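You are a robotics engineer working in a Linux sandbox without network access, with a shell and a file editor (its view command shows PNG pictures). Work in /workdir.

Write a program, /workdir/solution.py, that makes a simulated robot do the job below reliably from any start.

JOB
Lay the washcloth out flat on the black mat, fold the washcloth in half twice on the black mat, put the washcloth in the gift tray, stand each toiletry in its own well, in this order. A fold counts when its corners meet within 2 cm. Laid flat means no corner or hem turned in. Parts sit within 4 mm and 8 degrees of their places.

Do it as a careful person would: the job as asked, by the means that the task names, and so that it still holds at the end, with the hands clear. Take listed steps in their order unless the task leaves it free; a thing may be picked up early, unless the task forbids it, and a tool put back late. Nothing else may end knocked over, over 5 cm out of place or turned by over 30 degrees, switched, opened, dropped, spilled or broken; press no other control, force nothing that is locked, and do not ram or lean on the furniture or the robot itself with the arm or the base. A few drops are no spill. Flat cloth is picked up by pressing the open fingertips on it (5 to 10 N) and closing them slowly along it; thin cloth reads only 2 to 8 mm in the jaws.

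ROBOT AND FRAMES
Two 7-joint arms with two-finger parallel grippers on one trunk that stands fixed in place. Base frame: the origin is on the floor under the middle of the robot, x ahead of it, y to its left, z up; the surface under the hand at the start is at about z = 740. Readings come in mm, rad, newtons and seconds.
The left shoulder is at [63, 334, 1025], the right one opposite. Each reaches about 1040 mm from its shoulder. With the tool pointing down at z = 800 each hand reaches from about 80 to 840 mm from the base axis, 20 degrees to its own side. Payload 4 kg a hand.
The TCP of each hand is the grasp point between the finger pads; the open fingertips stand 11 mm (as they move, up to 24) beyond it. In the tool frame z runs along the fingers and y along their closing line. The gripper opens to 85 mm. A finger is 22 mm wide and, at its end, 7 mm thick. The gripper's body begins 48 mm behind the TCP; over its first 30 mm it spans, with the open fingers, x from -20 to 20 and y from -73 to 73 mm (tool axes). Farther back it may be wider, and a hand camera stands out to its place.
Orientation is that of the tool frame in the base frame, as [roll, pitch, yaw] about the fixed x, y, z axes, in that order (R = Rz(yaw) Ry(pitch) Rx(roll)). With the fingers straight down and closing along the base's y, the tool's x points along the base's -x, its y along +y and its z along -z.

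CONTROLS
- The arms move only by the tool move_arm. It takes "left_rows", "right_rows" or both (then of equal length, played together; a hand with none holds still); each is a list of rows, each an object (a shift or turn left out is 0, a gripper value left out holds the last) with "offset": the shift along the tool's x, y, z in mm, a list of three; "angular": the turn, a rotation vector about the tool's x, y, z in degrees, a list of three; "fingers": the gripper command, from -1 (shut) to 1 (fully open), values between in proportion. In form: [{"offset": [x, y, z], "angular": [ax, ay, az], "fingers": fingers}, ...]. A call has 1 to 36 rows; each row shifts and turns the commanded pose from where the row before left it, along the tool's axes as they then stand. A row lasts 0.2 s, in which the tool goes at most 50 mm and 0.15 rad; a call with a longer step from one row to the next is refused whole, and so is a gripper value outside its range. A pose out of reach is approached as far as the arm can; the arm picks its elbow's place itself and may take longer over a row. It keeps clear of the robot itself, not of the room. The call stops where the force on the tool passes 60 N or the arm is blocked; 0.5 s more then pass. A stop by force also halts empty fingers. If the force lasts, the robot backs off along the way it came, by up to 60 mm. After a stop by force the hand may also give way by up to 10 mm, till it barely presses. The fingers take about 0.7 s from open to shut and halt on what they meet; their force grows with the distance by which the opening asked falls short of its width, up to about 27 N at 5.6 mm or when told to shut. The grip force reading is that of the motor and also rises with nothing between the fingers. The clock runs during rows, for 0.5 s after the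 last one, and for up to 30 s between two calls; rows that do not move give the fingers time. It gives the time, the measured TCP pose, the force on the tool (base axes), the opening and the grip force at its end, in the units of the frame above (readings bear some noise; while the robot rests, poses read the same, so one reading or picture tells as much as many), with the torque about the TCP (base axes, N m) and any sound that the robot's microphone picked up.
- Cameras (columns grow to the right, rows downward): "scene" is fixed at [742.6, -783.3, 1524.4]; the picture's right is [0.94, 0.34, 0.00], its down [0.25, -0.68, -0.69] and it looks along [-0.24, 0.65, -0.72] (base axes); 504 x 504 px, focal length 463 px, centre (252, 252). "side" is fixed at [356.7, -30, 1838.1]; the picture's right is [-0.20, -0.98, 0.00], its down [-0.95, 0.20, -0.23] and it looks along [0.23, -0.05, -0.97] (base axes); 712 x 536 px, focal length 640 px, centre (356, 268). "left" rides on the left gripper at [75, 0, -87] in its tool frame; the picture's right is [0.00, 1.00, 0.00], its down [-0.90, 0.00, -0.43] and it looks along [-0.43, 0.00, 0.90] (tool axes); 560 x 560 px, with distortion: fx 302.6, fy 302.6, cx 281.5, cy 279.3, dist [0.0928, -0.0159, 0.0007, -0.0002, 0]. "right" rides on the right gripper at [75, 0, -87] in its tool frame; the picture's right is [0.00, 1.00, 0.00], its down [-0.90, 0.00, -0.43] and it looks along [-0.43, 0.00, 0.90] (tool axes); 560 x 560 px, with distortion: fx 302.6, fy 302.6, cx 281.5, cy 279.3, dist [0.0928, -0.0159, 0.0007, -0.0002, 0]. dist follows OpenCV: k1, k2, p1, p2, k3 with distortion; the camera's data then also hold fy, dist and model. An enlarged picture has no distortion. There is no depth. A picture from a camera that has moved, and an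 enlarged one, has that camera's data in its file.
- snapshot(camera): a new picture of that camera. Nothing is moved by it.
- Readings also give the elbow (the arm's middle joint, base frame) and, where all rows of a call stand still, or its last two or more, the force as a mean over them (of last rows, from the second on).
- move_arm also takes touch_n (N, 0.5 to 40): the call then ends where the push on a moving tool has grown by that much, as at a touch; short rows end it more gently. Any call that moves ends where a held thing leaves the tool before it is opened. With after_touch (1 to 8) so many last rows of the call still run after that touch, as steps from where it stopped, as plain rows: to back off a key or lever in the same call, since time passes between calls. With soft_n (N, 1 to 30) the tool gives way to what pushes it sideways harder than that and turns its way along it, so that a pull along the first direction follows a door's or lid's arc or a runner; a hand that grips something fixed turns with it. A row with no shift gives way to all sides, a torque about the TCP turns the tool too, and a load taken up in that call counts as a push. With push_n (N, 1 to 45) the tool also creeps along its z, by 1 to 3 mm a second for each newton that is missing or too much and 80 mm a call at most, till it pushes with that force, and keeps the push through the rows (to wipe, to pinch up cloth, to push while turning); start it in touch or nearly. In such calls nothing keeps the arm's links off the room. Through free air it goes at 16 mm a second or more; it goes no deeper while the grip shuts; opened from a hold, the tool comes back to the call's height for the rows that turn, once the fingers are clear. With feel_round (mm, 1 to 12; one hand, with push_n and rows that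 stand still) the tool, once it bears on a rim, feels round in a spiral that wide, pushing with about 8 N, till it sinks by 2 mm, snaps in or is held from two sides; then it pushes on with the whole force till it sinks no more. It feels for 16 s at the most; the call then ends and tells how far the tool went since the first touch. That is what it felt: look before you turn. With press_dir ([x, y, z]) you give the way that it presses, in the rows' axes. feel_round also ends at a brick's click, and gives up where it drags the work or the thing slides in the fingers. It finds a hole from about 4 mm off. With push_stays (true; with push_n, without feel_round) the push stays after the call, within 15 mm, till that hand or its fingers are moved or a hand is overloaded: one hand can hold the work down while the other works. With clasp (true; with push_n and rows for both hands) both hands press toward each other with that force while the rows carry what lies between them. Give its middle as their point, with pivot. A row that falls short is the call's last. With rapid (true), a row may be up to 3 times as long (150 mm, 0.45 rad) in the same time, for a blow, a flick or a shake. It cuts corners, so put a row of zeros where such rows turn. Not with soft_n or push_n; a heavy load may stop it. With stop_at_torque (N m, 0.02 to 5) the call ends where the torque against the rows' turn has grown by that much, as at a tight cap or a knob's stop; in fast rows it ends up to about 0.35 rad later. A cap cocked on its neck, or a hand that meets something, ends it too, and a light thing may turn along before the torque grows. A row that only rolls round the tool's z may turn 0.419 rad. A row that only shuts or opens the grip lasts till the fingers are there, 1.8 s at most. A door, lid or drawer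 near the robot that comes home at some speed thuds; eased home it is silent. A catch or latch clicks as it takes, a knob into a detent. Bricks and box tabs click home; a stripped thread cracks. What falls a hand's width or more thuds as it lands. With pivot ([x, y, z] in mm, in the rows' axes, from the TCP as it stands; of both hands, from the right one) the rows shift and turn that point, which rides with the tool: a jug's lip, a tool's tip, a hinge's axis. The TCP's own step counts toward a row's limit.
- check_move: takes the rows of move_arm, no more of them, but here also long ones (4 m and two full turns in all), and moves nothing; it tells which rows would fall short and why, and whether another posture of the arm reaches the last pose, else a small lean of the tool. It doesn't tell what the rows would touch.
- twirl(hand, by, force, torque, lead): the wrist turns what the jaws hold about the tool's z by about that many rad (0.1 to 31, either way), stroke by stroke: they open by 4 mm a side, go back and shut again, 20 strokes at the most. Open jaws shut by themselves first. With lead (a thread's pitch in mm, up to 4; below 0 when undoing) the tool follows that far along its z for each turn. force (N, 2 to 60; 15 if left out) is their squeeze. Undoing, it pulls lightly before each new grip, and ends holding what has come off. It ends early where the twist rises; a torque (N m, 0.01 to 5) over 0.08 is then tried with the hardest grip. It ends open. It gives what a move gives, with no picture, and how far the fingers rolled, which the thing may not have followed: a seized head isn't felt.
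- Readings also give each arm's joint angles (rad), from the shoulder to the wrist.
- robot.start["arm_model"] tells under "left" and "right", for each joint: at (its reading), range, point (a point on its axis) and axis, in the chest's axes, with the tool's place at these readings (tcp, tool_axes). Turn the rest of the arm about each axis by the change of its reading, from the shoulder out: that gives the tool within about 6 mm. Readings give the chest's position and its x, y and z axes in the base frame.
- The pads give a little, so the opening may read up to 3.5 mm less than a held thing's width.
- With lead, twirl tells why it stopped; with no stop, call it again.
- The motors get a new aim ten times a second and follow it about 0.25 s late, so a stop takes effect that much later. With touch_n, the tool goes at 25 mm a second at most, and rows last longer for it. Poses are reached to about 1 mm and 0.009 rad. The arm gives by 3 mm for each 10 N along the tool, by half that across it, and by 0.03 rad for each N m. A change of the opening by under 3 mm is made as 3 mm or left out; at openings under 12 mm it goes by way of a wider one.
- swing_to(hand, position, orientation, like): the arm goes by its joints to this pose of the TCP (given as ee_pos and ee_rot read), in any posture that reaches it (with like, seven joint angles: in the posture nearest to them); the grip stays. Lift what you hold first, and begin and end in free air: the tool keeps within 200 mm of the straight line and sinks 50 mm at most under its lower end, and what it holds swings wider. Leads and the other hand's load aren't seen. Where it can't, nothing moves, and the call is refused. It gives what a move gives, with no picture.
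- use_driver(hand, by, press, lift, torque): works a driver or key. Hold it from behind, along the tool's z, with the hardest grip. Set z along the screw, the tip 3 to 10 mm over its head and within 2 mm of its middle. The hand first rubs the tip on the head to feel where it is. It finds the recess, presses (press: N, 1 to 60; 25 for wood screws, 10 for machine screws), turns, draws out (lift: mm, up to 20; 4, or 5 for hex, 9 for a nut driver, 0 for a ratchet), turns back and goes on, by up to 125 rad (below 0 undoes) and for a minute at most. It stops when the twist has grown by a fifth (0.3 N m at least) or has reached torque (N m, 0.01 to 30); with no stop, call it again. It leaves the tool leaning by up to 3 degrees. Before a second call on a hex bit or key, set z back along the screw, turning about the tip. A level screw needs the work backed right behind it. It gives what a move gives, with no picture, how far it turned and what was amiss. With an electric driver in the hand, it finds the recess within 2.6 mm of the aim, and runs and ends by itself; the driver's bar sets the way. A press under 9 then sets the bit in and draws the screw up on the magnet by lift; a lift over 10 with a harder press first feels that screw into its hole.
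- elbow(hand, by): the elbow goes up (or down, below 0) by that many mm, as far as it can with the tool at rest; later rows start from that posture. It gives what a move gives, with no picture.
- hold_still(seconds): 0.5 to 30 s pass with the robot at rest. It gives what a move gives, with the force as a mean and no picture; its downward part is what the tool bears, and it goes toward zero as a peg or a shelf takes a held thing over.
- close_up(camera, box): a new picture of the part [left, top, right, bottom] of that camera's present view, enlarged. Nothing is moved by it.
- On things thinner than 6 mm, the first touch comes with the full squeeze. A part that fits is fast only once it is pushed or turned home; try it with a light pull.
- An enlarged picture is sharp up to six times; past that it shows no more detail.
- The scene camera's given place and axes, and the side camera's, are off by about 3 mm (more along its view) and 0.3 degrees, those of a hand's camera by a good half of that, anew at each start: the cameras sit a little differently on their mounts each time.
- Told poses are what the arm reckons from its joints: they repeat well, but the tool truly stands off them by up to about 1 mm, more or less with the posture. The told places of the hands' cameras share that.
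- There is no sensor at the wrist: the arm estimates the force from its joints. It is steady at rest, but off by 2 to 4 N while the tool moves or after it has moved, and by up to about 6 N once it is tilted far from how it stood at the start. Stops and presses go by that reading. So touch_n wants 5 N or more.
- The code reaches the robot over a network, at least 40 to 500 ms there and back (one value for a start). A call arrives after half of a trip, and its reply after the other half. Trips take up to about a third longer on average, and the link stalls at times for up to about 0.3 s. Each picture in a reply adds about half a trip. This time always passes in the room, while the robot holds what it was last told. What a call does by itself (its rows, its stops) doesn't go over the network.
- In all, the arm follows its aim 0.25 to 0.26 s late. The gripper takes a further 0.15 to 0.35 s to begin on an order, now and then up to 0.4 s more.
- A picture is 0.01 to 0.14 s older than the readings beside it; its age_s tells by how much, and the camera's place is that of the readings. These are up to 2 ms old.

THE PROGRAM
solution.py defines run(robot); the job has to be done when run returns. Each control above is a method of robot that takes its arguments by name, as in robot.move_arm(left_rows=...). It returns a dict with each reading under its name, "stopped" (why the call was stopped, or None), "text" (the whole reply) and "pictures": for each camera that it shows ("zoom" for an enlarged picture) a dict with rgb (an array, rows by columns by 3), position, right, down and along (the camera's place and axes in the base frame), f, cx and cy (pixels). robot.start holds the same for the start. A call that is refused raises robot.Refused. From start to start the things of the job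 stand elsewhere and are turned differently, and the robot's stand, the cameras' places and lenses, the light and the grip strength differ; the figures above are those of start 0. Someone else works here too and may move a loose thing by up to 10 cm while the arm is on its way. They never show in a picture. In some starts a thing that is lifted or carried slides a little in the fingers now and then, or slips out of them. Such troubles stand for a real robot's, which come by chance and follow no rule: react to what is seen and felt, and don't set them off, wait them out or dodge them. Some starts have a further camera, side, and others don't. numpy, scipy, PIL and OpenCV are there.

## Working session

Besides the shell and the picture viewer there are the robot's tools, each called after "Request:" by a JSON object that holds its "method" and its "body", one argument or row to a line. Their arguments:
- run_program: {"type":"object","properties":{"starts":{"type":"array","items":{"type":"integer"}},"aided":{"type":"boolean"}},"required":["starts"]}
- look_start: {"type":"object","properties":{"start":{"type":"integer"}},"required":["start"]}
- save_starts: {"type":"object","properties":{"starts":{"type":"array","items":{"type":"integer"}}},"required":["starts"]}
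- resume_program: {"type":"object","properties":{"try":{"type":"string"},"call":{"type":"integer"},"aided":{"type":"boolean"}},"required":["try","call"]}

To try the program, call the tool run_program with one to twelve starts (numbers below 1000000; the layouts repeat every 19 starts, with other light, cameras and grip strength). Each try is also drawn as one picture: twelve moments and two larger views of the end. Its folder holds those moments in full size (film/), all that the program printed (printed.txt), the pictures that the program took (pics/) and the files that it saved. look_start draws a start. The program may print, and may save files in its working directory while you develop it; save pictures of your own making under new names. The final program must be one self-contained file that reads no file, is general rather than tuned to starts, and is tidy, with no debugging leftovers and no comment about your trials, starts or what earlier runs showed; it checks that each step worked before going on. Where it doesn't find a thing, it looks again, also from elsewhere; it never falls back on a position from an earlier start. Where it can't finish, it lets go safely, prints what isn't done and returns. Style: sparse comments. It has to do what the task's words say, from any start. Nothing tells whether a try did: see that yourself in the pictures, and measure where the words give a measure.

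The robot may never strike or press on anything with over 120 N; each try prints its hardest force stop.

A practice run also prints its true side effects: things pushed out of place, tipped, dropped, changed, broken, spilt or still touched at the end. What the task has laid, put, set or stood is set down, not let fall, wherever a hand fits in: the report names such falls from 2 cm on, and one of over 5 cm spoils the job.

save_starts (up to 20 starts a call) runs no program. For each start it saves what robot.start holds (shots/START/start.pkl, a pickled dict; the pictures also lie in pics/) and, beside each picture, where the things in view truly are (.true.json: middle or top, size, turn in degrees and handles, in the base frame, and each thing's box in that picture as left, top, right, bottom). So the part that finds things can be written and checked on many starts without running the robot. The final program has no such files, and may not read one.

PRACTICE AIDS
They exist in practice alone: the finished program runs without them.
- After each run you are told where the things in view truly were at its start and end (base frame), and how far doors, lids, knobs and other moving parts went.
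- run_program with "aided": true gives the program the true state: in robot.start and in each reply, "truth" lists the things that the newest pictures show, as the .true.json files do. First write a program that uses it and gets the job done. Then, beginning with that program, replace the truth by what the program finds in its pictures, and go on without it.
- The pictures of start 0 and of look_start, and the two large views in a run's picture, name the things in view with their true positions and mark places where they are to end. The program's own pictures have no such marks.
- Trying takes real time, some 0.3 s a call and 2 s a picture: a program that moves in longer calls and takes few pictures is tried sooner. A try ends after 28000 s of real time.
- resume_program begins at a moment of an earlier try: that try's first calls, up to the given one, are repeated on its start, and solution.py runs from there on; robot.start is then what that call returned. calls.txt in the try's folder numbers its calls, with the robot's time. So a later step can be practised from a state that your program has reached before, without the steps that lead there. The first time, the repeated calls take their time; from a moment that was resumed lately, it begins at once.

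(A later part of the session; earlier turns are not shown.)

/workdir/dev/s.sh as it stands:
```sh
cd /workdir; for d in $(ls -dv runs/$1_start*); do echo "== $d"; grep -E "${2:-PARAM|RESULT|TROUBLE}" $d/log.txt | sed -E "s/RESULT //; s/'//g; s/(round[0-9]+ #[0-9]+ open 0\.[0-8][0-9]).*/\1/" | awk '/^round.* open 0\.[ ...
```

Request:
{"method": "run_program", "body": {
  "starts": [0,2,4,7,10,13,16,18],
  "aided": true
}}

```text
start 0: the program ran to its end; ended at 610 s after 292 calls; force stops 0; side effects: none; picture: runs/024_start0/film.png
truly, at the start (base frame, mm): washcloth middle [533.0, 50.0, 768.0], its own corners [[538.0, 116.0, 749.0], [492.0, 31.0, 745.0], [572.0, -81.0, 745.0], [579.0, 120.0, 745.0]], 29% lying open; gift tray top [486.0, -240.0, 746.0], turned -90.0 degrees; toner bottle middle [477.0, -466.0, 785.0], turned 88.0 degrees; cream jar middle [679.0, -408.0, 760.0], turned 4.0 degrees; soap carton middle [774.0, -454.0, 765.0], turned -64.0 degrees; serum bottle middle [480.0, -380.0, 778.0], turned -102.0 degrees; balm stick middle [390.0, -376.0, 771.0], turned -16.0 degrees; purple colour pan middle [496.0, -570.0, 744.0], turned -103.0 degrees; pink colour pan middle [416.0, -570.0, 744.0], turned -96.0 degrees; gold grid middle [646.0, -555.0, 744.0], turned -87.0 degrees; gift tray middle [526.0, -240.0, 758.0], turned -90.0 degrees; blue colour pan middle [476.0, -635.0, 744.0], turned -103.0 degrees; cream colour pan middle [536.0, -635.0, 744.0], turned -81.0 degrees; brown colour pan middle [416.0, -635.0, 744.0], turned -93.0 degrees; palette lid middle [681.0, -770.0, 839.0], turned to 112.0 degrees (shut 0.0, open 112.0); palette case middle [573.0, -770.0, 754.0], turned -90.0 degrees
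truly, at the end (base frame, mm): washcloth middle [493.0, -190.0, 759.0], its own corners [[437.0, -121.0, 759.0], [451.0, -120.0, 753.0], [442.0, -120.0, 749.0], [435.0, -119.0, 778.0]], 26% lying open; black mat top [551.0, 80.0, 742.0], turned -90.0 degrees; gift tray top [491.0, -215.0, 746.0], turned -90.0 degrees; toner bottle middle [477.0, -466.0, 785.0], turned 88.0 degrees; cream jar middle [679.0, -408.0, 760.0], turned 4.0 degrees; soap carton middle [774.0, -454.0, 765.0], turned -64.0 degrees; serum bottle middle [480.0, -380.0, 778.0], turned -102.0 degrees; balm stick middle [390.0, -376.0, 771.0], turned -16.0 degrees; gift tray middle [531.0, -215.0, 758.0], turned -90.0 degrees; purple colour pan middle [496.0, -570.0, 744.0], turned -103.0 degrees; pink colour pan middle [416.0, -570.0, 744.0], turned -96.0 degrees; gold grid middle [646.0, -555.0, 744.0], turned -87.0 degrees
truly, parts that move: palette lid turns from 0 (shut) to 112 (open) degrees: 112 at the start, 112 to 112 on the way, 112 at the end

start 2: the program ran to its end; ended at 779 s after 376 calls; force stops 0; side effects: none; picture: runs/024_start2/film.png
truly, at the start (base frame, mm): washcloth middle [500.0, 269.0, 763.0], its own corners [[520.0, 338.0, 749.0], [444.0, 276.0, 745.0], [480.0, 129.0, 745.0], [575.0, 331.0, 746.0]], 33% lying open; black mat top [451.0, 230.0, 742.0], turned -90.0 degrees; gift tray top [386.0, -90.0, 746.0], turned -90.0 degrees; toner bottle middle [297.0, -328.0, 785.0], turned -130.0 degrees; cream jar middle [354.0, -260.0, 760.0], turned 64.0 degrees; soap carton middle [692.0, -146.0, 765.0], turned -69.0 degrees; serum bottle middle [442.0, -349.0, 778.0], turned 68.0 degrees; balm stick middle [410.0, -301.0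, 771.0], turned 113.0 degrees; gift tray middle [426.0, -90.0, 758.0], turned -90.0 degrees; gold grid middle [546.0, -405.0, 744.0], turned -87.0 degrees; purple colour pan middle [396.0, -420.0, 744.0], turned -103.0 degrees; pink colour pan middle [316.0, -420.0, 744.0], turned -96.0 degrees; cream colour pan middle [436.0, -485.0, 744.0], turned -81.0 degrees; blue colour pan middle [376.0, -485.0, 744.0], turned -103.0 degrees; leaflet middle [802.0, 196.0, 873.0], turned -93.0 degrees; brown colour pan middle [316.0, -485.0, 744.0], turned -93.0 degrees
truly, at the end (base frame, mm): washcloth middle [380.0, -50.0, 759.0], its own corners [[329.0, 25.0, 758.0], [327.0, 25.0, 752.0], [332.0, 22.0, 749.0], [333.0, 22.0, 772.0]], 26% lying open; black mat top [451.0, 230.0, 742.0], turned -90.0 degrees; gift tray top [383.0, -73.0, 746.0], turned -93.0 degrees; toner bottle middle [297.0, -328.0, 785.0], turned -130.0 degrees; cream jar middle [354.0, -260.0, 760.0], turned 64.0 degrees; soap carton middle [692.0, -146.0, 765.0], turned -69.0 degrees; serum bottle middle [442.0, -349.0, 778.0], turned 68.0 degrees; balm stick middle [410.0, -301.0, 771.0], turned 113.0 degrees; gift tray middle [423.0, -75.0, 758.0], turned -93.0 degrees
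truly, parts that move: palette lid turns from 0 (shut) to 112 (open) degrees: 112 at the start, 112 to 112 on the way, 112 at the end

start 4: the program ran to its end; ended at 668 s after 341 calls; force stops 0; side effects: none; picture: runs/024_start4/film.png
truly, at the start (base frame, mm): washcloth middle [543.0, 120.0, 767.0], its own corners [[548.0, 188.0, 748.0], [500.0, 108.0, 745.0], [576.0, -11.0, 745.0], [590.0, 196.0, 746.0]], 29% lying open; black mat top [601.0, 130.0, 742.0], turned -90.0 degrees; gift tray top [536.0, -190.0, 746.0], turned -90.0 degrees; toner bottle middle [692.0, -367.0, 785.0], turned 46.0 degrees; cream jar middle [582.0, -338.0, 760.0], turned 86.0 degrees; soap carton middle [812.0, -321.0, 765.0], turned 13.0 degrees; serum bottle middle [587.0, -419.0, 778.0], turned 28.0 degrees; balm stick middle [502.0, -416.0, 771.0], turned 26.0 degrees; purple colour pan middle [546.0, -520.0, 744.0], turned -103.0 degrees; pink colour pan middle [466.0, -520.0, 744.0], turned -96.0 degrees; gift tray middle [576.0, -190.0, 758.0], turned -90.0 degrees; blue colour pan middle [526.0, -585.0, 744.0], turned -103.0 degrees; gold grid middle [696.0, -505.0, 744.0], turned -87.0 degrees; brown colour pan middle [466.0, -585.0, 744.0], turned -93.0 degrees; cream colour pan middle [586.0, -585.0, 744.0], turned -81.0 degrees; palette lid middle [731.0, -720.0, 839.0], turned to 112.0 degrees (shut 0.0, open 112.0)
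truly, at the end (base frame, mm): washcloth middle [525.0, -152.0, 759.0], its own corners [[468.0, -85.0, 767.0], [477.0, -79.0, 773.0], [473.0, -79.0, 753.0], [469.0, -80.0, 749.0]], 26% lying open; black mat top [601.0, 130.0, 742.0], turned -90.0 degrees; gift tray top [531.0, -176.0, 746.0], turned -93.0 degrees; toner bottle middle [692.0, -367.0, 785.0], turned 46.0 degrees; cream jar middle [582.0, -338.0, 760.0], turned 86.0 degrees; soap carton middle [812.0, -321.0, 765.0], turned 13.0 degrees; serum bottle middle [587.0, -419.0, 778.0], turned 28.0 degrees; balm stick middle [502.0, -416.0, 771.0], turned 26.0 degrees; gift tray middle [571.0, -178.0, 758.0], turned -93.0 degrees; purple colour pan middle [546.0, -520.0, 744.0], turned -103.0 degrees; pink colour pan middle [466.0, -520.0, 744.0], turned -96.0 degrees; gold grid middle [696.0, -505.0, 744.0], turned -87.0 degrees
truly, parts that move: palette lid turns from 0 (shut) to 112 (open) degrees: 112 at the start, 112 to 112 on the way, 112 at the end

start 7: the program ran to its end; ended at 681 s after 368 calls; force stops 0; side effects: none; picture: runs/024_start7/film.png
truly, at the start (base frame, mm): washcloth middle [492.0, 203.0, 764.0], its own corners [[474.0, 266.0, 748.0], [444.0, 172.0, 745.0], [570.0, 77.0, 745.0], [499.0, 285.0, 745.0]], 32% lying open; black mat top [451.0, 230.0, 742.0], turned -90.0 degrees; gift tray top [386.0, -90.0, 746.0], turned -90.0 degrees; toner bottle middle [282.0, -262.0, 785.0], turned 91.0 degrees; cream jar middle [346.0, -250.0, 760.0], turned -7.0 degrees; soap carton middle [670.0, -317.0, 765.0], turned 141.0 degrees; serum bottle middle [448.0, -238.0, 778.0], turned 36.0 degrees; balm stick middle [492.0, -302.0, 771.0],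 turned -54.0 degrees; gold grid middle [546.0, -405.0, 744.0], turned -87.0 degrees; gift tray middle [426.0, -90.0, 758.0], turned -90.0 degrees; purple colour pan middle [396.0, -420.0, 744.0], turned -103.0 degrees; cream colour pan middle [436.0, -485.0, 744.0], turned -81.0 degrees; pink colour pan middle [316.0, -420.0, 744.0], turned -96.0 degrees; blue colour pan middle [376.0, -485.0, 744.0], turned -103.0 degrees; palette lid middle [581.0, -620.0, 839.0], turned to 112.0 degrees (shut 0.0, open 112.0); brown colour pan middle [316.0, -485.0, 744.0], turned -93.0 degrees
truly, at the end (base frame, mm): washcloth middle [472.0, 224.0, 752.0], its own corners [[556.0, 320.0, 754.0], [468.0, 253.0, 745.0], [324.0, 92.0, 759.0], [439.0, 229.0, 745.0]], 43% lying open; black mat top [451.0, 230.0, 742.0], turned -90.0 degrees; gift tray top [385.0, -85.0, 746.0], turned -91.0 degrees; toner bottle middle [282.0, -262.0, 785.0], turned 91.0 degrees; cream jar middle [346.0, -250.0, 760.0], turned -7.0 degrees; soap carton middle [670.0, -317.0, 765.0], turned 141.0 degrees; serum bottle middle [448.0, -238.0, 778.0], turned 36.0 degrees; balm stick middle [492.0, -302.0, 771.0], turned -54.0 degrees; gift tray middle [425.0, -86.0, 758.0], turned -91.0 degrees; leaflet middle [794.0, 164.0, 873.0], turned -86.0 degrees
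truly, parts that move: palette lid turns from 0 (shut) to 112 (open) degrees: 112 at the start, 112 to 112 on the way, 112 at the end

start 10: the program ran to its end; ended at 649 s after 323 calls; force stops 0; side effects: none; picture: runs/024_start10/film.png
truly, at the start (base frame, mm): washcloth middle [477.0, 183.0, 764.0], its own corners [[496.0, 253.0, 747.0], [422.0, 189.0, 745.0], [458.0, 44.0, 745.0], [544.0, 243.0, 745.0]], 32% lying open; black mat top [451.0, 180.0, 742.0], turned -90.0 degrees; gift tray top [386.0, -140.0, 746.0], turned -90.0 degrees; toner bottle middle [619.0, -208.0, 785.0], turned -123.0 degrees; cream jar middle [518.0, -318.0, 760.0], turned -49.0 degrees; soap carton middle [367.0, -320.0, 765.0], turned -112.0 degrees; serum bottle middle [439.0, -338.0, 778.0], turned 18.0 degrees; balm stick middle [410.0, -405.0, 771.0], turned 147.0 degrees; leaflet middle [769.0, 58.0, 873.0], turned -102.0 degrees; gold grid middle [546.0, -455.0, 744.0], turned -87.0 degrees; purple colour pan middle [396.0, -470.0, 744.0], turned -103.0 degrees; gift tray middle [426.0, -140.0, 758.0], turned -90.0 degrees; cream colour pan middle [436.0, -535.0, 744.0], turned -81.0 degrees; pink colour pan middle [316.0, -470.0, 744.0], turned -96.0 degrees; blue colour pan middle [376.0, -535.0, 744.0], turned -103.0 degrees; palette lid middle [581.0, -670.0, 839.0], turned to 112.0 degrees (shut 0.0, open 112.0)
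truly, at the end (base frame, mm): washcloth middle [379.0, -118.0, 759.0], its own corners [[319.0, -44.0, 769.0], [337.0, -42.0, 757.0], [335.0, -50.0, 756.0], [329.0, -46.0, 755.0]], 26% lying open; black mat top [451.0, 180.0, 742.0], turned -90.0 degrees; gift tray top [386.0, -138.0, 746.0], turned -91.0 degrees; toner bottle middle [619.0, -208.0, 785.0], turned -123.0 degrees; cream jar middle [518.0, -318.0, 760.0], turned -49.0 degrees; soap carton middle [367.0, -320.0, 765.0], turned -112.0 degrees; serum bottle middle [439.0, -338.0, 778.0], turned 18.0 degrees; balm stick middle [410.0, -405.0, 771.0], turned 147.0 degrees; gift tray middle [426.0, -138.0, 758.0], turned -91.0 degrees; pink colour pan middle [316.0, -470.0, 744.0], turned -96.0 degrees; purple colour pan middle [396.0, -470.0, 744.0], turned -103.0 degrees
truly, parts that move: palette lid turns from 0 (shut) to 112 (open) degrees: 112 at the start, 112 to 112 on the way, 112 at the end

start 13: the program ran to its end; ended at 537 s after 303 calls; force stops 0; side effects: none; picture: runs/024_start13/film.png
truly, at the start (base frame, mm): washcloth middle [527.0, 84.0, 765.0], its own corners [[548.0, 150.0, 749.0], [473.0, 90.0, 745.0], [506.0, -52.0, 745.0], [588.0, 137.0, 745.0]], 30% lying open; black mat top [551.0, 80.0, 742.0], turned -90.0 degrees; gift tray top [486.0, -240.0, 746.0], turned -90.0 degrees; toner bottle middle [720.0, -391.0, 785.0], turned 165.0 degrees; cream jar middle [406.0, -381.0, 760.0], turned 0.0 degrees; soap carton middle [536.0, -396.0, 765.0], turned 154.0 degrees; serum bottle middle [395.0, -460.0, 778.0], turned 139.0 degrees; balm stick middle [667.0, -398.0, 771.0], turned -68.0 degrees; purple colour pan middle [496.0,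 -570.0, 744.0], turned -103.0 degrees; gift tray middle [526.0, -240.0, 758.0], turned -90.0 degrees; pink colour pan middle [416.0, -570.0, 744.0], turned -96.0 degrees; gold grid middle [646.0, -555.0, 744.0], turned -87.0 degrees; cream colour pan middle [536.0, -635.0, 744.0], turned -81.0 degrees; blue colour pan middle [476.0, -635.0, 744.0], turned -103.0 degrees; brown colour pan middle [416.0, -635.0, 744.0], turned -93.0 degrees; palette lid middle [681.0, -770.0, 839.0], turned to 112.0 degrees (shut 0.0, open 112.0)
truly, at the end (base frame, mm): washcloth middle [487.0, -228.0, 759.0], its own corners [[423.0, -153.0, 760.0], [421.0, -166.0, 770.0], [425.0, -163.0, 750.0], [430.0, -154.0, 755.0]], 27% lying open; black mat top [551.0, 80.0, 742.0], turned -90.0 degrees; gift tray top [486.0, -237.0, 746.0], turned -91.0 degrees; toner bottle middle [720.0, -391.0, 785.0], turned 165.0 degrees; cream jar middle [406.0, -381.0, 760.0], turned 0.0 degrees; soap carton middle [536.0, -396.0, 765.0], turned 154.0 degrees; serum bottle middle [395.0, -460.0, 778.0], turned 139.0 degrees; balm stick middle [667.0, -398.0, 771.0], turned -68.0 degrees; gift tray middle [526.0, -238.0, 758.0], turned -91.0 degrees; pink colour pan middle [416.0, -570.0, 744.0], turned -96.0 degrees; purple colour pan middle [496.0, -570.0, 744.0], turned -103.0 degrees; gold grid middle [646.0, -555.0, 744.0], turned -87.0 degrees; brown colour pan middle [416.0, -635.0, 744.0], turned -93.0 degrees; blue colour pan middle [476.0, -635.0, 744.0], turned -103.0 degrees
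truly, parts that move: palette lid turns from 0 (shut) to 112 (open) degrees: 112 at the start, 112 to 112 on the way, 112 at the end

start 16: the program ran to its end; ended at 711 s after 390 calls; force stops 0; side effects: none; picture: runs/024_start16/film.png
truly, at the start (base frame, mm): washcloth middle [538.0, 110.0, 765.0], its own corners [[527.0, 176.0, 747.0], [492.0, 84.0, 745.0], [613.0, -20.0, 745.0], [547.0, 189.0, 745.0]], 32% lying open; gift tray top [486.0, -190.0, 746.0], turned -90.0 degrees; toner bottle middle [771.0, -260.0, 785.0], turned -130.0 degrees; cream jar middle [495.0, -401.0, 760.0], turned 81.0 degrees; soap carton middle [386.0, -418.0, 765.0], turned 99.0 degrees; serum bottle middle [394.0, -328.0, 778.0], turned -29.0 degrees; balm stick middle [495.0, -324.0, 771.0], turned -157.0 degrees; purple colour pan middle [496.0, -520.0, 744.0], turned -103.0 degrees; pink colour pan middle [416.0, -520.0, 744.0], turned -96.0 degrees; gold grid middle [646.0, -505.0, 744.0], turned -87.0 degrees; blue colour pan middle [476.0, -585.0, 744.0], turned -103.0 degrees; cream colour pan middle [536.0, -585.0, 744.0], turned -81.0 degrees; brown colour pan middle [416.0, -585.0, 744.0], turned -93.0 degrees; leaflet middle [858.0, 12.0, 873.0], turned -100.0 degrees; gift tray middle [526.0, -190.0, 758.0], turned -90.0 degrees; palette lid middle [681.0, -720.0, 839.0], turned to 112.0 degrees (shut 0.0, open 112.0)
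truly, at the end (base frame, mm): washcloth middle [476.0, -148.0, 758.0], its own corners [[418.0, -77.0, 773.0], [423.0, -75.0, 756.0], [428.0, -75.0, 752.0], [426.0, -76.0, 748.0]], 26% lying open; black mat top [551.0, 130.0, 742.0], turned -90.0 degrees; gift tray top [484.0, -174.0, 746.0], turned -94.0 degrees; toner bottle middle [771.0, -260.0, 785.0], turned -130.0 degrees; cream jar middle [495.0, -401.0, 760.0], turned 81.0 degrees; soap carton middle [386.0, -418.0, 765.0], turned 99.0 degrees; serum bottle middle [394.0, -328.0, 778.0], turned -29.0 degrees; balm stick middle [495.0, -324.0, 771.0], turned -157.0 degrees; gift tray middle [523.0, -176.0, 758.0], turned -94.0 degrees; pink colour pan middle [416.0, -520.0, 744.0], turned -96.0 degrees; purple colour pan middle [496.0, -520.0, 744.0], turned -103.0 degrees
truly, parts that move: palette lid turns from 0 (shut) to 112 (open) degrees: 112 at the start, 112 to 112 on the way, 112 at the end

start 18: the program ran to its end; ended at 587 s after 328 calls; force stops 0; side effects: none; picture: runs/024_start18/film.png
truly, at the start (base frame, mm): washcloth middle [534.0, 263.0, 765.0], its own corners [[516.0, 331.0, 749.0], [484.0, 236.0, 745.0], [597.0, 136.0, 745.0], [567.0, 349.0, 747.0]], 32% lying open; black mat top [551.0, 230.0, 742.0], turned -90.0 degrees; gift tray top [486.0, -90.0, 746.0], turned -90.0 degrees; toner bottle middle [786.0, -234.0, 785.0], turned -65.0 degrees; cream jar middle [815.0, -311.0, 760.0], turned -129.0 degrees; soap carton middle [636.0, -281.0, 765.0], turned 126.0 degrees; serum bottle middle [537.0, -354.0, 778.0], turned 2.0 degrees; balm stick middle [394.0, -300.0, 771.0], turned -176.0 degrees; gift tray middle [526.0, -90.0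, 758.0], turned -90.0 degrees; purple colour pan middle [496.0, -420.0, 744.0], turned -103.0 degrees; pink colour pan middle [416.0, -420.0, 744.0], turned -96.0 degrees; gold grid middle [646.0, -405.0, 744.0], turned -87.0 degrees; blue colour pan middle [476.0, -485.0, 744.0], turned -103.0 degrees; cream colour pan middle [536.0, -485.0, 744.0], turned -81.0 degrees; brown colour pan middle [416.0, -485.0, 744.0], turned -93.0 degrees
truly, at the end (base frame, mm): washcloth middle [550.0, 268.0, 757.0], its own corners [[387.0, 243.0, 745.0], [565.0, 189.0, 745.0], [708.0, 388.0, 759.0], [539.0, 222.0, 746.0]], 38% lying open; black mat top [551.0, 230.0, 742.0], turned -90.0 degrees; gift tray top [486.0, -89.0, 746.0], turned -90.0 degrees; toner bottle middle [786.0, -234.0, 785.0], turned -65.0 degrees; cream jar middle [815.0, -311.0, 760.0], turned -129.0 degrees; soap carton middle [636.0, -281.0, 765.0], turned 126.0 degrees; serum bottle middle [537.0, -354.0, 778.0], turned 2.0 degrees; balm stick middle [394.0, -300.0, 771.0], turned -176.0 degrees; leaflet middle [886.0, 173.0, 873.0], turned -82.0 degrees; gift tray middle [526.0, -89.0, 758.0], turned -90.0 degrees
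```

```bash
cd /workdir && sh dev/s.sh 024 | grep -v -E "^(pinched|smooth|f1raw)" | sed -E 's/ top [0-9]+ *$//; s/ spans.*//; s/ #[0-9]+ \[/ [/' | awk '/^ahead/{printf "%s | ", $0; next} /^f2 right/{printf "%s ", $0; next} {print}' | cut -c1-170
```

```text
== runs/024_start0
PARAM {step3: 17, tilt3: 8, x3: 0, h3: 15, h0: 6, settle: 12}
#20=0.29 #49=0.84 brushed #55 open 0.98 top 752
f1 [[4,5,13],[-2,14,8]] max 14
ahead -14.8 out [-4.3 13.8] | f2 left seen 14 [[3,5,6],[4,8,13],[4,-5,18]] max 12
tracked True [526.2, -240.0, 0.0]
ahead -25.2 out [-0.3 16.8] | f2 right seen 25 [[0,-7,7],[0,-4,13],[-3,-17,18]] max 17 stroke [-2.4, 25.1, 0.0]
ahead -26.3 out [-0.3 16.3] | f2 right seen 26 [[0,-6,7],[0,-3,13],[-4,-15,19]] max 15 stroke [0.9, 26.3, 0.0]
TROUBLE the washcloth does not lie folded in the tray
PARAM {step3: 17, tilt3: 8, x3: 0, h3: 15, h0: 8, settle: 12}
#140=0.25 #156=0.34 plan 14 span 201
#173=0.51 plan 48 span 209
round3 #190 open 0.96 top 765
f1 [[5,5,13],[-4,11,5]] max 11
ahead -6.4 out [-6.3  4.3] | f2 left seen 7 [[4,4,7],[-2,0,9],[-6,-6,15]] max 14
tracked True [523.6, -231.8, 0.0]
ahead -11.4 out [-0.3 11.8] | f2 right seen 11 [[4,6,8],[-3,-6,9],[-5,-13,15]] max 20 stroke [1.6, 11.3, 0.0]
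ahead -23.2 out [-0.3 15.3] | f2 right seen 23 [[5,2,7],[-3,-5,9],[-5,-11,15]] max 16 stroke [4.6, 22.7, 0.0]
ahead -22.8 out [-0.3  8.3] | f2 right seen 22 [[7,2,3],[-5,0,16],[-6,-2,21]] max 12 stroke [6.3, 21.9, 0.0]
TROUBLE the washcloth does not lie folded in the tray
== runs/024_start2
PARAM {step3: 17, tilt3: 20, x3: -10, h3: 18, h0: 8, settle: 12}
#20=0.33 plan 207 span 234
#37=0.47 plan 219 span 234
round2 #54 open 0.97 top 755
f1 [[3,6,12],[3,9,2]] max 9
ahead -16.2 out [-0.8 15.8] | f2 left seen 16 [[2,4,7],[6,6,16],[-2,-10,17]] max 17
tracked True [426.8, -89.9, 0.0]
ahead -37.9 out [-0.3 21.3] | f2 right seen 37 [[4,-7,7],[6,-6,16],[-2,-20,17]] max 20 stroke [0.6, 37.9, 0.0]
ahead -27.0 out [-0.3  8.3] | f2 right seen 26 [[5,0,5],[7,0,13],[-2,-3,17]] max 10 stroke [4.8, 26.6, 0.0]
ahead -25.0 out [-0.3  5.3] | f2 right seen 24 [[5,0,5],[7,2,10],[-2,0,14]] max 8 stroke [5.9, 24.3, 0.0]
ahead -21.9 out [-0.8  2.8] | f2 right seen 21 [[5,-1,5],[7,1,10],[-2,-2,13]] max 8 centre [-45.1, 22.1, 759.0]
PARAM {step3: 17, tilt3: 20, x3: 0, h3: 15, h0: 8, settle: 12}
#154=0.25 #170=0.36 plan 29 span 200
TROUBLE the cloth is no longer where it was seen
#178=0.36 plan 25 span 198
TROUBLE the cloth is no longer where it was seen
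#186=0.36 plan 24 span 198
TROUBLE the cloth is no longer where it was seen
#194=0.36 no neighbour
#217=0.44 plan 18 span 229
#234=0.54 plan 240 span 234
round7 #251 open 0.94 top 774
brushed #258 open 0.98 top 752
plan 239 span 234
round8 #275 open 0.98 top 760
f1 [[-6,5,14],[-4,10,1]] max 10
ahead -5.0 out [-0.8 10.8] | f2 left seen 10 [[-8,6,4],[-8,11,9],[-3,0,17]] max 13
tracked True [424.7, -80.1, 0.0]
ahead -12.0 out [-1.3 11.8] | f2 right seen 12 [[-7,5,5],[-5,10,11],[0,-3,18]] max 13 stroke [0.3, 12.1, 0.0]
ahead -12.7 out [-3.8 11.8] | f2 right seen 12 [[-6,5,4],[-5,9,10],[0,-3,17]] max 13 stroke [-0.6, 13.0, 0.0]
ahead -14.6 out [-1.3 11.3] | f2 right seen 14 [[-6,6,5],[-4,6,11],[1,-3,18]] max 11 stroke [2.0, 14.5, 0.0]
TROUBLE the washcloth does not lie folded in the tray
== runs/024_start4
PARAM {step3: 12, tilt3: 20, x3: -10, h3: 15, h0: 8, settle: 12}
#20=0.29 round1 #49 open 0.97 top 759
f1 [[1,6,16],[0,11,12]] max 11
ahead -11.5 out [-0.3 13.8] | f2 left seen 13 [[-1,5,5],[5,9,14],[4,-4,18]] max 12
tracked True [574.9, -191.2, 0.0]
ahead -22.1 out [-0.8 17.3] | f2 right seen 22 [[-3,2,6],[4,2,14],[-1,-15,17]] max 17 stroke [-1.7, 22.0, 0.0]
ahead -24.5 out [-0.3 17.3] | f2 right seen 24 [[-4,2,6],[3,2,14],[-2,-15,17]] max 18 stroke [0.6, 24.5, 0.0]
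ahead -27.6 out [-0.3  9.3] | f2 right seen 27 [[-3,0,4],[3,1,10],[-5,-7,25]] max 11 stroke [2.8, 27.5, 0.0]
ahead -24.7 out [-0.3  2.8] | f2 right seen 24 [[-3,1,3],[3,0,9],[-10,-1,22]] max 13 centre [-49.9, 31.7, 758.0]
PARAM {step3: 12, tilt3: 20, x3: 0, h3: 15, h0: 8, settle: 12}
#143=0.25 #159=0.24 no neighbour
#182=0.31 TROUBLE the fingers missed the cloth
#196=0.30 no neighbour
#220=0.46 #249=0.78 plan 240 span 234
round6 #266 open 0.98 top 757
f1 [[4,4,4],[-5,18,8]] max 18
ahead -7.1 out [-0.3 13.8] | f2 left seen 13 [[4,4,4],[5,10,15],[5,-2,16]] max 12
tracked True [569.8, -180.8, 0.0]
ahead -14.9 out [-0.3 17.3] | f2 right seen 17 [[4,3,4],[6,8,16],[0,-8,16]] max 17 stroke [0.2, 14.9, 0.0]
ahead -14.7 out [-0.3 16.8] | f2 right seen 16 [[4,4,4],[5,10,16],[0,-7,16]] max 17 stroke [1.2, 14.6, 0.0]
TROUBLE the washcloth does not lie folded in the tray
== runs/024_start7
PARAM {step3: 12, tilt3: 20, x3: -10, h3: 15, h0: 6, settle: 12}
#20=0.32 TROUBLE the fingers missed the cloth
#49=0.37 plan -3 span 161
#66=0.55 plan 210 span 234
#83=0.79 brushed #89 open 0.95 top 759
plan 231 span 234
round4 #106 open 0.99 top 756
f1 [[0,6,11],[-3,13,13]] max 13
ahead -7.7 out [-0.3 13.8] | f2 left seen 13 [[-2,6,6],[-1,13,14],[1,0,19]] max 13
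tracked True [425.7, -90.5, 0.0]
ahead -19.8 out [-4.3 18.3] | f2 right seen 19 [[-3,4,6],[-2,9,14],[-4,-9,19]] max 18 stroke [-3.2, 19.8, 0.0]
ahead -20.1 out [-0.3 17.8] | f2 right seen 20 [[-3,5,6],[-1,8,17],[-6,-8,19]] max 16 stroke [0.4, 20.1, 0.0]
TROUBLE the washcloth does not lie folded in the tray
PARAM {step3: 17, tilt3: 20, x3: -10, h3: 18, h0: 8, settle: 12}
#192=0.25 #210=0.25 TROUBLE the fingers missed the cloth
#224=0.25 #240=0.31 no neighbour
#264=0.51 no neighbour
#288=0.43 plan 1 span 160
TROUBLE the cloth is no longer where it was seen
#297=0.43 plan 0 span 158
TROUBLE the cloth is no longer where it was seen
#306=0.43 plan 1 span 160
TROUBLE the cloth is no longer where it was seen
#315=0.43 plan 1 span 160
TROUBLE the cloth is no longer where it was seen
#324=0.43 plan 1 span 160
TROUBLE the cloth is no longer where it was seen
#333=0.43 plan 1 span 160
TROUBLE the cloth is no longer where it was seen
#342=0.43 plan 1 span 161
TROUBLE the cloth is no longer where it was seen
#351=0.43 plan 0 span 158
TROUBLE the cloth is no longer where it was seen
#360=0.43 plan 0 span 159
TROUBLE the cloth is no longer where it was seen
TROUBLE the washcloth could not be laid flat
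== runs/024_start10
PARAM {step3: 17, tilt3: 8, x3: -10, h3: 18, h0: 6, settle: 12}
#18=0.32 round1 #47 open 0.97 top 759
f1 [[2,3,11],[1,11,10]] max 11
ahead -18.0 out [-0.8 13.3] | f2 left seen 18 [[1,3,6],[1,4,15],[1,-7,20]] max 11
tracked True [426.1, -144.0, 0.0]
ahead -20.3 out [-0.8 12.8] | f2 right seen 20 [[0,1,5],[-4,3,13],[-8,-10,17]] max 13 stroke [-1.8, 20.2, 0.0]
ahead -18.8 out [-0.3 12.8] | f2 right seen 18 [[-1,1,6],[-4,3,13],[-9,-10,17]] max 13 stroke [1.5, 18.7, 0.0]
TROUBLE the washcloth does not lie folded in the tray
PARAM {step3: 12, tilt3: 8, x3: 0, h3: 18, h0: 6, settle: 12}
#141=0.27 #157=0.45 plan 28 span 206
TROUBLE the cloth is no longer where it was seen
#165=0.45 plan 42 span 211
#182=0.51 plan 30 span 210
#199=0.89 brushed #206 open 0.82 top 771
plan 250 span 234
round5 #223 open 0.97 top 765
f1 [[8,8,4],[2,14,14]] max 13
ahead -19.7 out [-0.3 13.8] | f2 left seen 19 [[8,8,2],[4,13,5],[3,-1,14]] max 14
tracked True [426.4, -144.8, 0.0]
ahead -31.0 out [-0.3 21.3] | f2 right seen 31 [[3,-15,-1],[-6,-9,-2],[-13,-22,7]] max 25 stroke [-1.2, 31.0, 0.0]
ahead -29.6 out [-0.3 18.8] | f2 right seen 29 [[2,-14,0],[-6,-7,-2],[-14,-20,8]] max 24 stroke [4.6, 29.2, 0.0]
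TROUBLE the washcloth does not lie folded in the tray
== runs/024_start13
PARAM {step3: 17, tilt3: 20, x3: -10, h3: 18, h0: 6, settle: 12}
#22=0.30 round1 #51 open 0.97 top 759
f1 [[-1,5,15],[-1,12,9]] max 12
ahead -8.2 out [-4.8 12.8] | f2 left seen 13 [[-1,5,5],[2,10,11],[1,-3,17]] max 13
tracked True [527.5, -241.1, 0.0]
ahead -30.0 out [-0.3 21.3] | f2 right seen 29 [[-2,-1,7],[-2,-4,13],[-11,-22,15]] max 24 stroke [-1.0, 30.0, 0.0]
ahead -29.7 out [-0.3 18.3] | f2 right seen 29 [[-3,0,6],[-3,-1,13],[-12,-17,16]] max 20 stroke [4.2, 29.4, 0.0]
ahead -24.2 out [-0.3 11.3] | f2 right seen 24 [[-2,0,6],[0,0,16],[-10,-8,17]] max 12 stroke [4.2, 23.9, 0.0]
ahead -25.5 out [-0.3 10.8] | f2 right seen 25 [[-1,0,5],[1,0,12],[-8,-7,19]] max 11 centre [-46.6, 23.2, 758.0]
PARAM {step3: 12, tilt3: 8, x3: 0, h3: 15, h0: 8, settle: 12}
#146=0.26 #162=0.45 plan 10 span 220
#183=0.38 plan 26 span 234
#202=0.61 plan 50 span 210
round4 #219 open 0.96 top 759
f1 [[4,12,8],[1,9,14]] max 13
ahead -1.7 out [-0.3  9.3] | f2 left seen 9 [[6,10,4],[-4,10,9],[-5,0,20]] max 14
tracked True [528.2, -237.9, 0.0]
ahead -6.0 out [-0.3 11.8] | f2 right seen 11 [[4,9,5],[-3,10,10],[-4,-3,20]] max 15 centre [-40.4, 9.7, 759.0]
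== runs/024_start16
PARAM {step3: 17, tilt3: 8, x3: 0, h3: 18, h0: 8, settle: 12}
#20=0.32 round1 #49 open 0.97 top 760
f1 [[0,2,19],[2,13,11]] max 13
ahead -15.2 out [-0.3 15.3] | f2 left seen 15 [[-4,1,5],[2,8,11],[-4,-8,17]] max 16
tracked True [526.1, -189.6, 0.0]
ahead -29.0 out [-0.3 23.3] | f2 right seen 29 [[-7,-12,7],[-3,-7,12],[-7,-24,16]] max 25 stroke [-3.0, 28.9, 0.0]
ahead -29.0 out [-0.3 19.3] | f2 right seen 29 [[-7,-7,9],[-1,-1,14],[-7,-18,18]] max 19 stroke [2.5, 28.9, 0.0]
TROUBLE the washcloth does not lie folded in the tray
PARAM {step3: 12, tilt3: 8, x3: 0, h3: 18, h0: 8, settle: 12}
#134=0.25 #150=0.30 plan 14 span 208
#167=0.37 plan 13 span 212
#184=0.76 plan 49 span 210
#201=0.79 brushed #207 open 0.70 top 768
no neighbour
#230=0.49 plan 33 span 233
TROUBLE the cloth is no longer where it was seen
#239=0.49 plan 13 span 218
TROUBLE the cloth is no longer where it was seen
#248=0.49 plan 43 span 234
#265=0.73 round9 #294 open 0.98 top 764
f1 [[4,5,5],[-1,14,19]] max 14
ahead -9.4 out [-0.3 12.8] | f2 left seen 12 [[4,5,4],[1,9,10],[1,-4,19]] max 13
tracked True [524.0, -183.9, 0.0]
ahead -19.8 out [ 0.2 14.3] | f2 right seen 19 [[2,2,5],[-3,1,11],[-8,-13,18]] max 18 stroke [0.2, 19.8, 0.0]
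ahead -21.0 out [-0.3 13.3] | f2 right seen 20 [[2,0,6],[-2,0,12],[-7,-13,23]] max 16 stroke [2.6, 20.8, 0.0]
ahead -24.4 out [ 0.2 11.8] | f2 right seen 24 [[2,0,5],[-3,0,10],[-7,-6,22]] max 11 stroke [4.2, 24.0, 0.0]
ahead -18.1 out [-0.3  5.8] | f2 right seen 18 [[2,1,4],[-3,0,8],[-8,-3,25]] max 10 centre [-50.1, 24.6, 758.0]
== runs/024_start18
PARAM {step3: 17, tilt3: 8, x3: 0, h3: 15, h0: 8, settle: 12}
#20=0.32 plan 203 span 234
TROUBLE the cloth slipped out of the fingers
#36=0.23 plan -1 span 122
TROUBLE the cloth is no longer where it was seen
#45=0.23 plan 27 span 121
TROUBLE the cloth is no longer where it was seen
#54=0.23 plan 29 span 120
TROUBLE the cloth is no longer where it was seen
#63=0.23 no neighbour
#86=0.40 plan 25 span 129
#103=0.67 plan 223 span 234
#120=0.83 brushed #126 open 0.97 top 762
f1 [[0,7,18],[-6,14,6]] max 15
ahead -11.1 out [-9.3 13.8] | f2 left seen 16 [[-4,8,5],[-5,11,12],[4,-2,18]] max 15
tracked True [527.1, -90.5, 0.0]
ahead -29.6 out [-1.3 22.8] | f2 right seen 29 [[-8,1,6],[-6,4,13],[-6,-19,18]] max 23 stroke [-1.4, 29.6, 0.0]
TROUBLE the washcloth does not lie folded in the tray
PARAM {step3: 12, tilt3: 8, x3: -10, h3: 15, h0: 6, settle: 12}
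#209=0.26 #225=0.38 plan 7 span 188
TROUBLE the cloth is no longer where it was seen
#233=0.38 plan 8 span 188
TROUBLE the cloth is no longer where it was seen
#241=0.38 plan 8 span 187
TROUBLE the cloth is no longer where it was seen
#249=0.38 plan 8 span 188
TROUBLE the cloth is no longer where it was seen
#257=0.38 plan 8 span 187
TROUBLE the cloth is no longer where it was seen
#265=0.38 plan 8 span 188
TROUBLE the cloth is no longer where it was seen
#273=0.38 plan 8 span 188
TROUBLE the cloth is no longer where it was seen
#281=0.38 plan 8 span 187
TROUBLE the cloth is no longer where it was seen
#289=0.38 plan 8 span 188
TROUBLE the cloth is no longer where it was seen
#297=0.38 plan 8 span 188
TROUBLE the cloth is no longer where it was seen
#305=0.38 plan 8 span 187
TROUBLE the cloth is no longer where it was seen
#313=0.38 plan 8 span 187
TROUBLE the cloth is no longer where it was seen
#321=0.38 plan 8 span 187
TROUBLE the cloth is no longer where it was seen
TROUBLE the washcloth could not be laid flat
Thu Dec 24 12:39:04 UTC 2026
```

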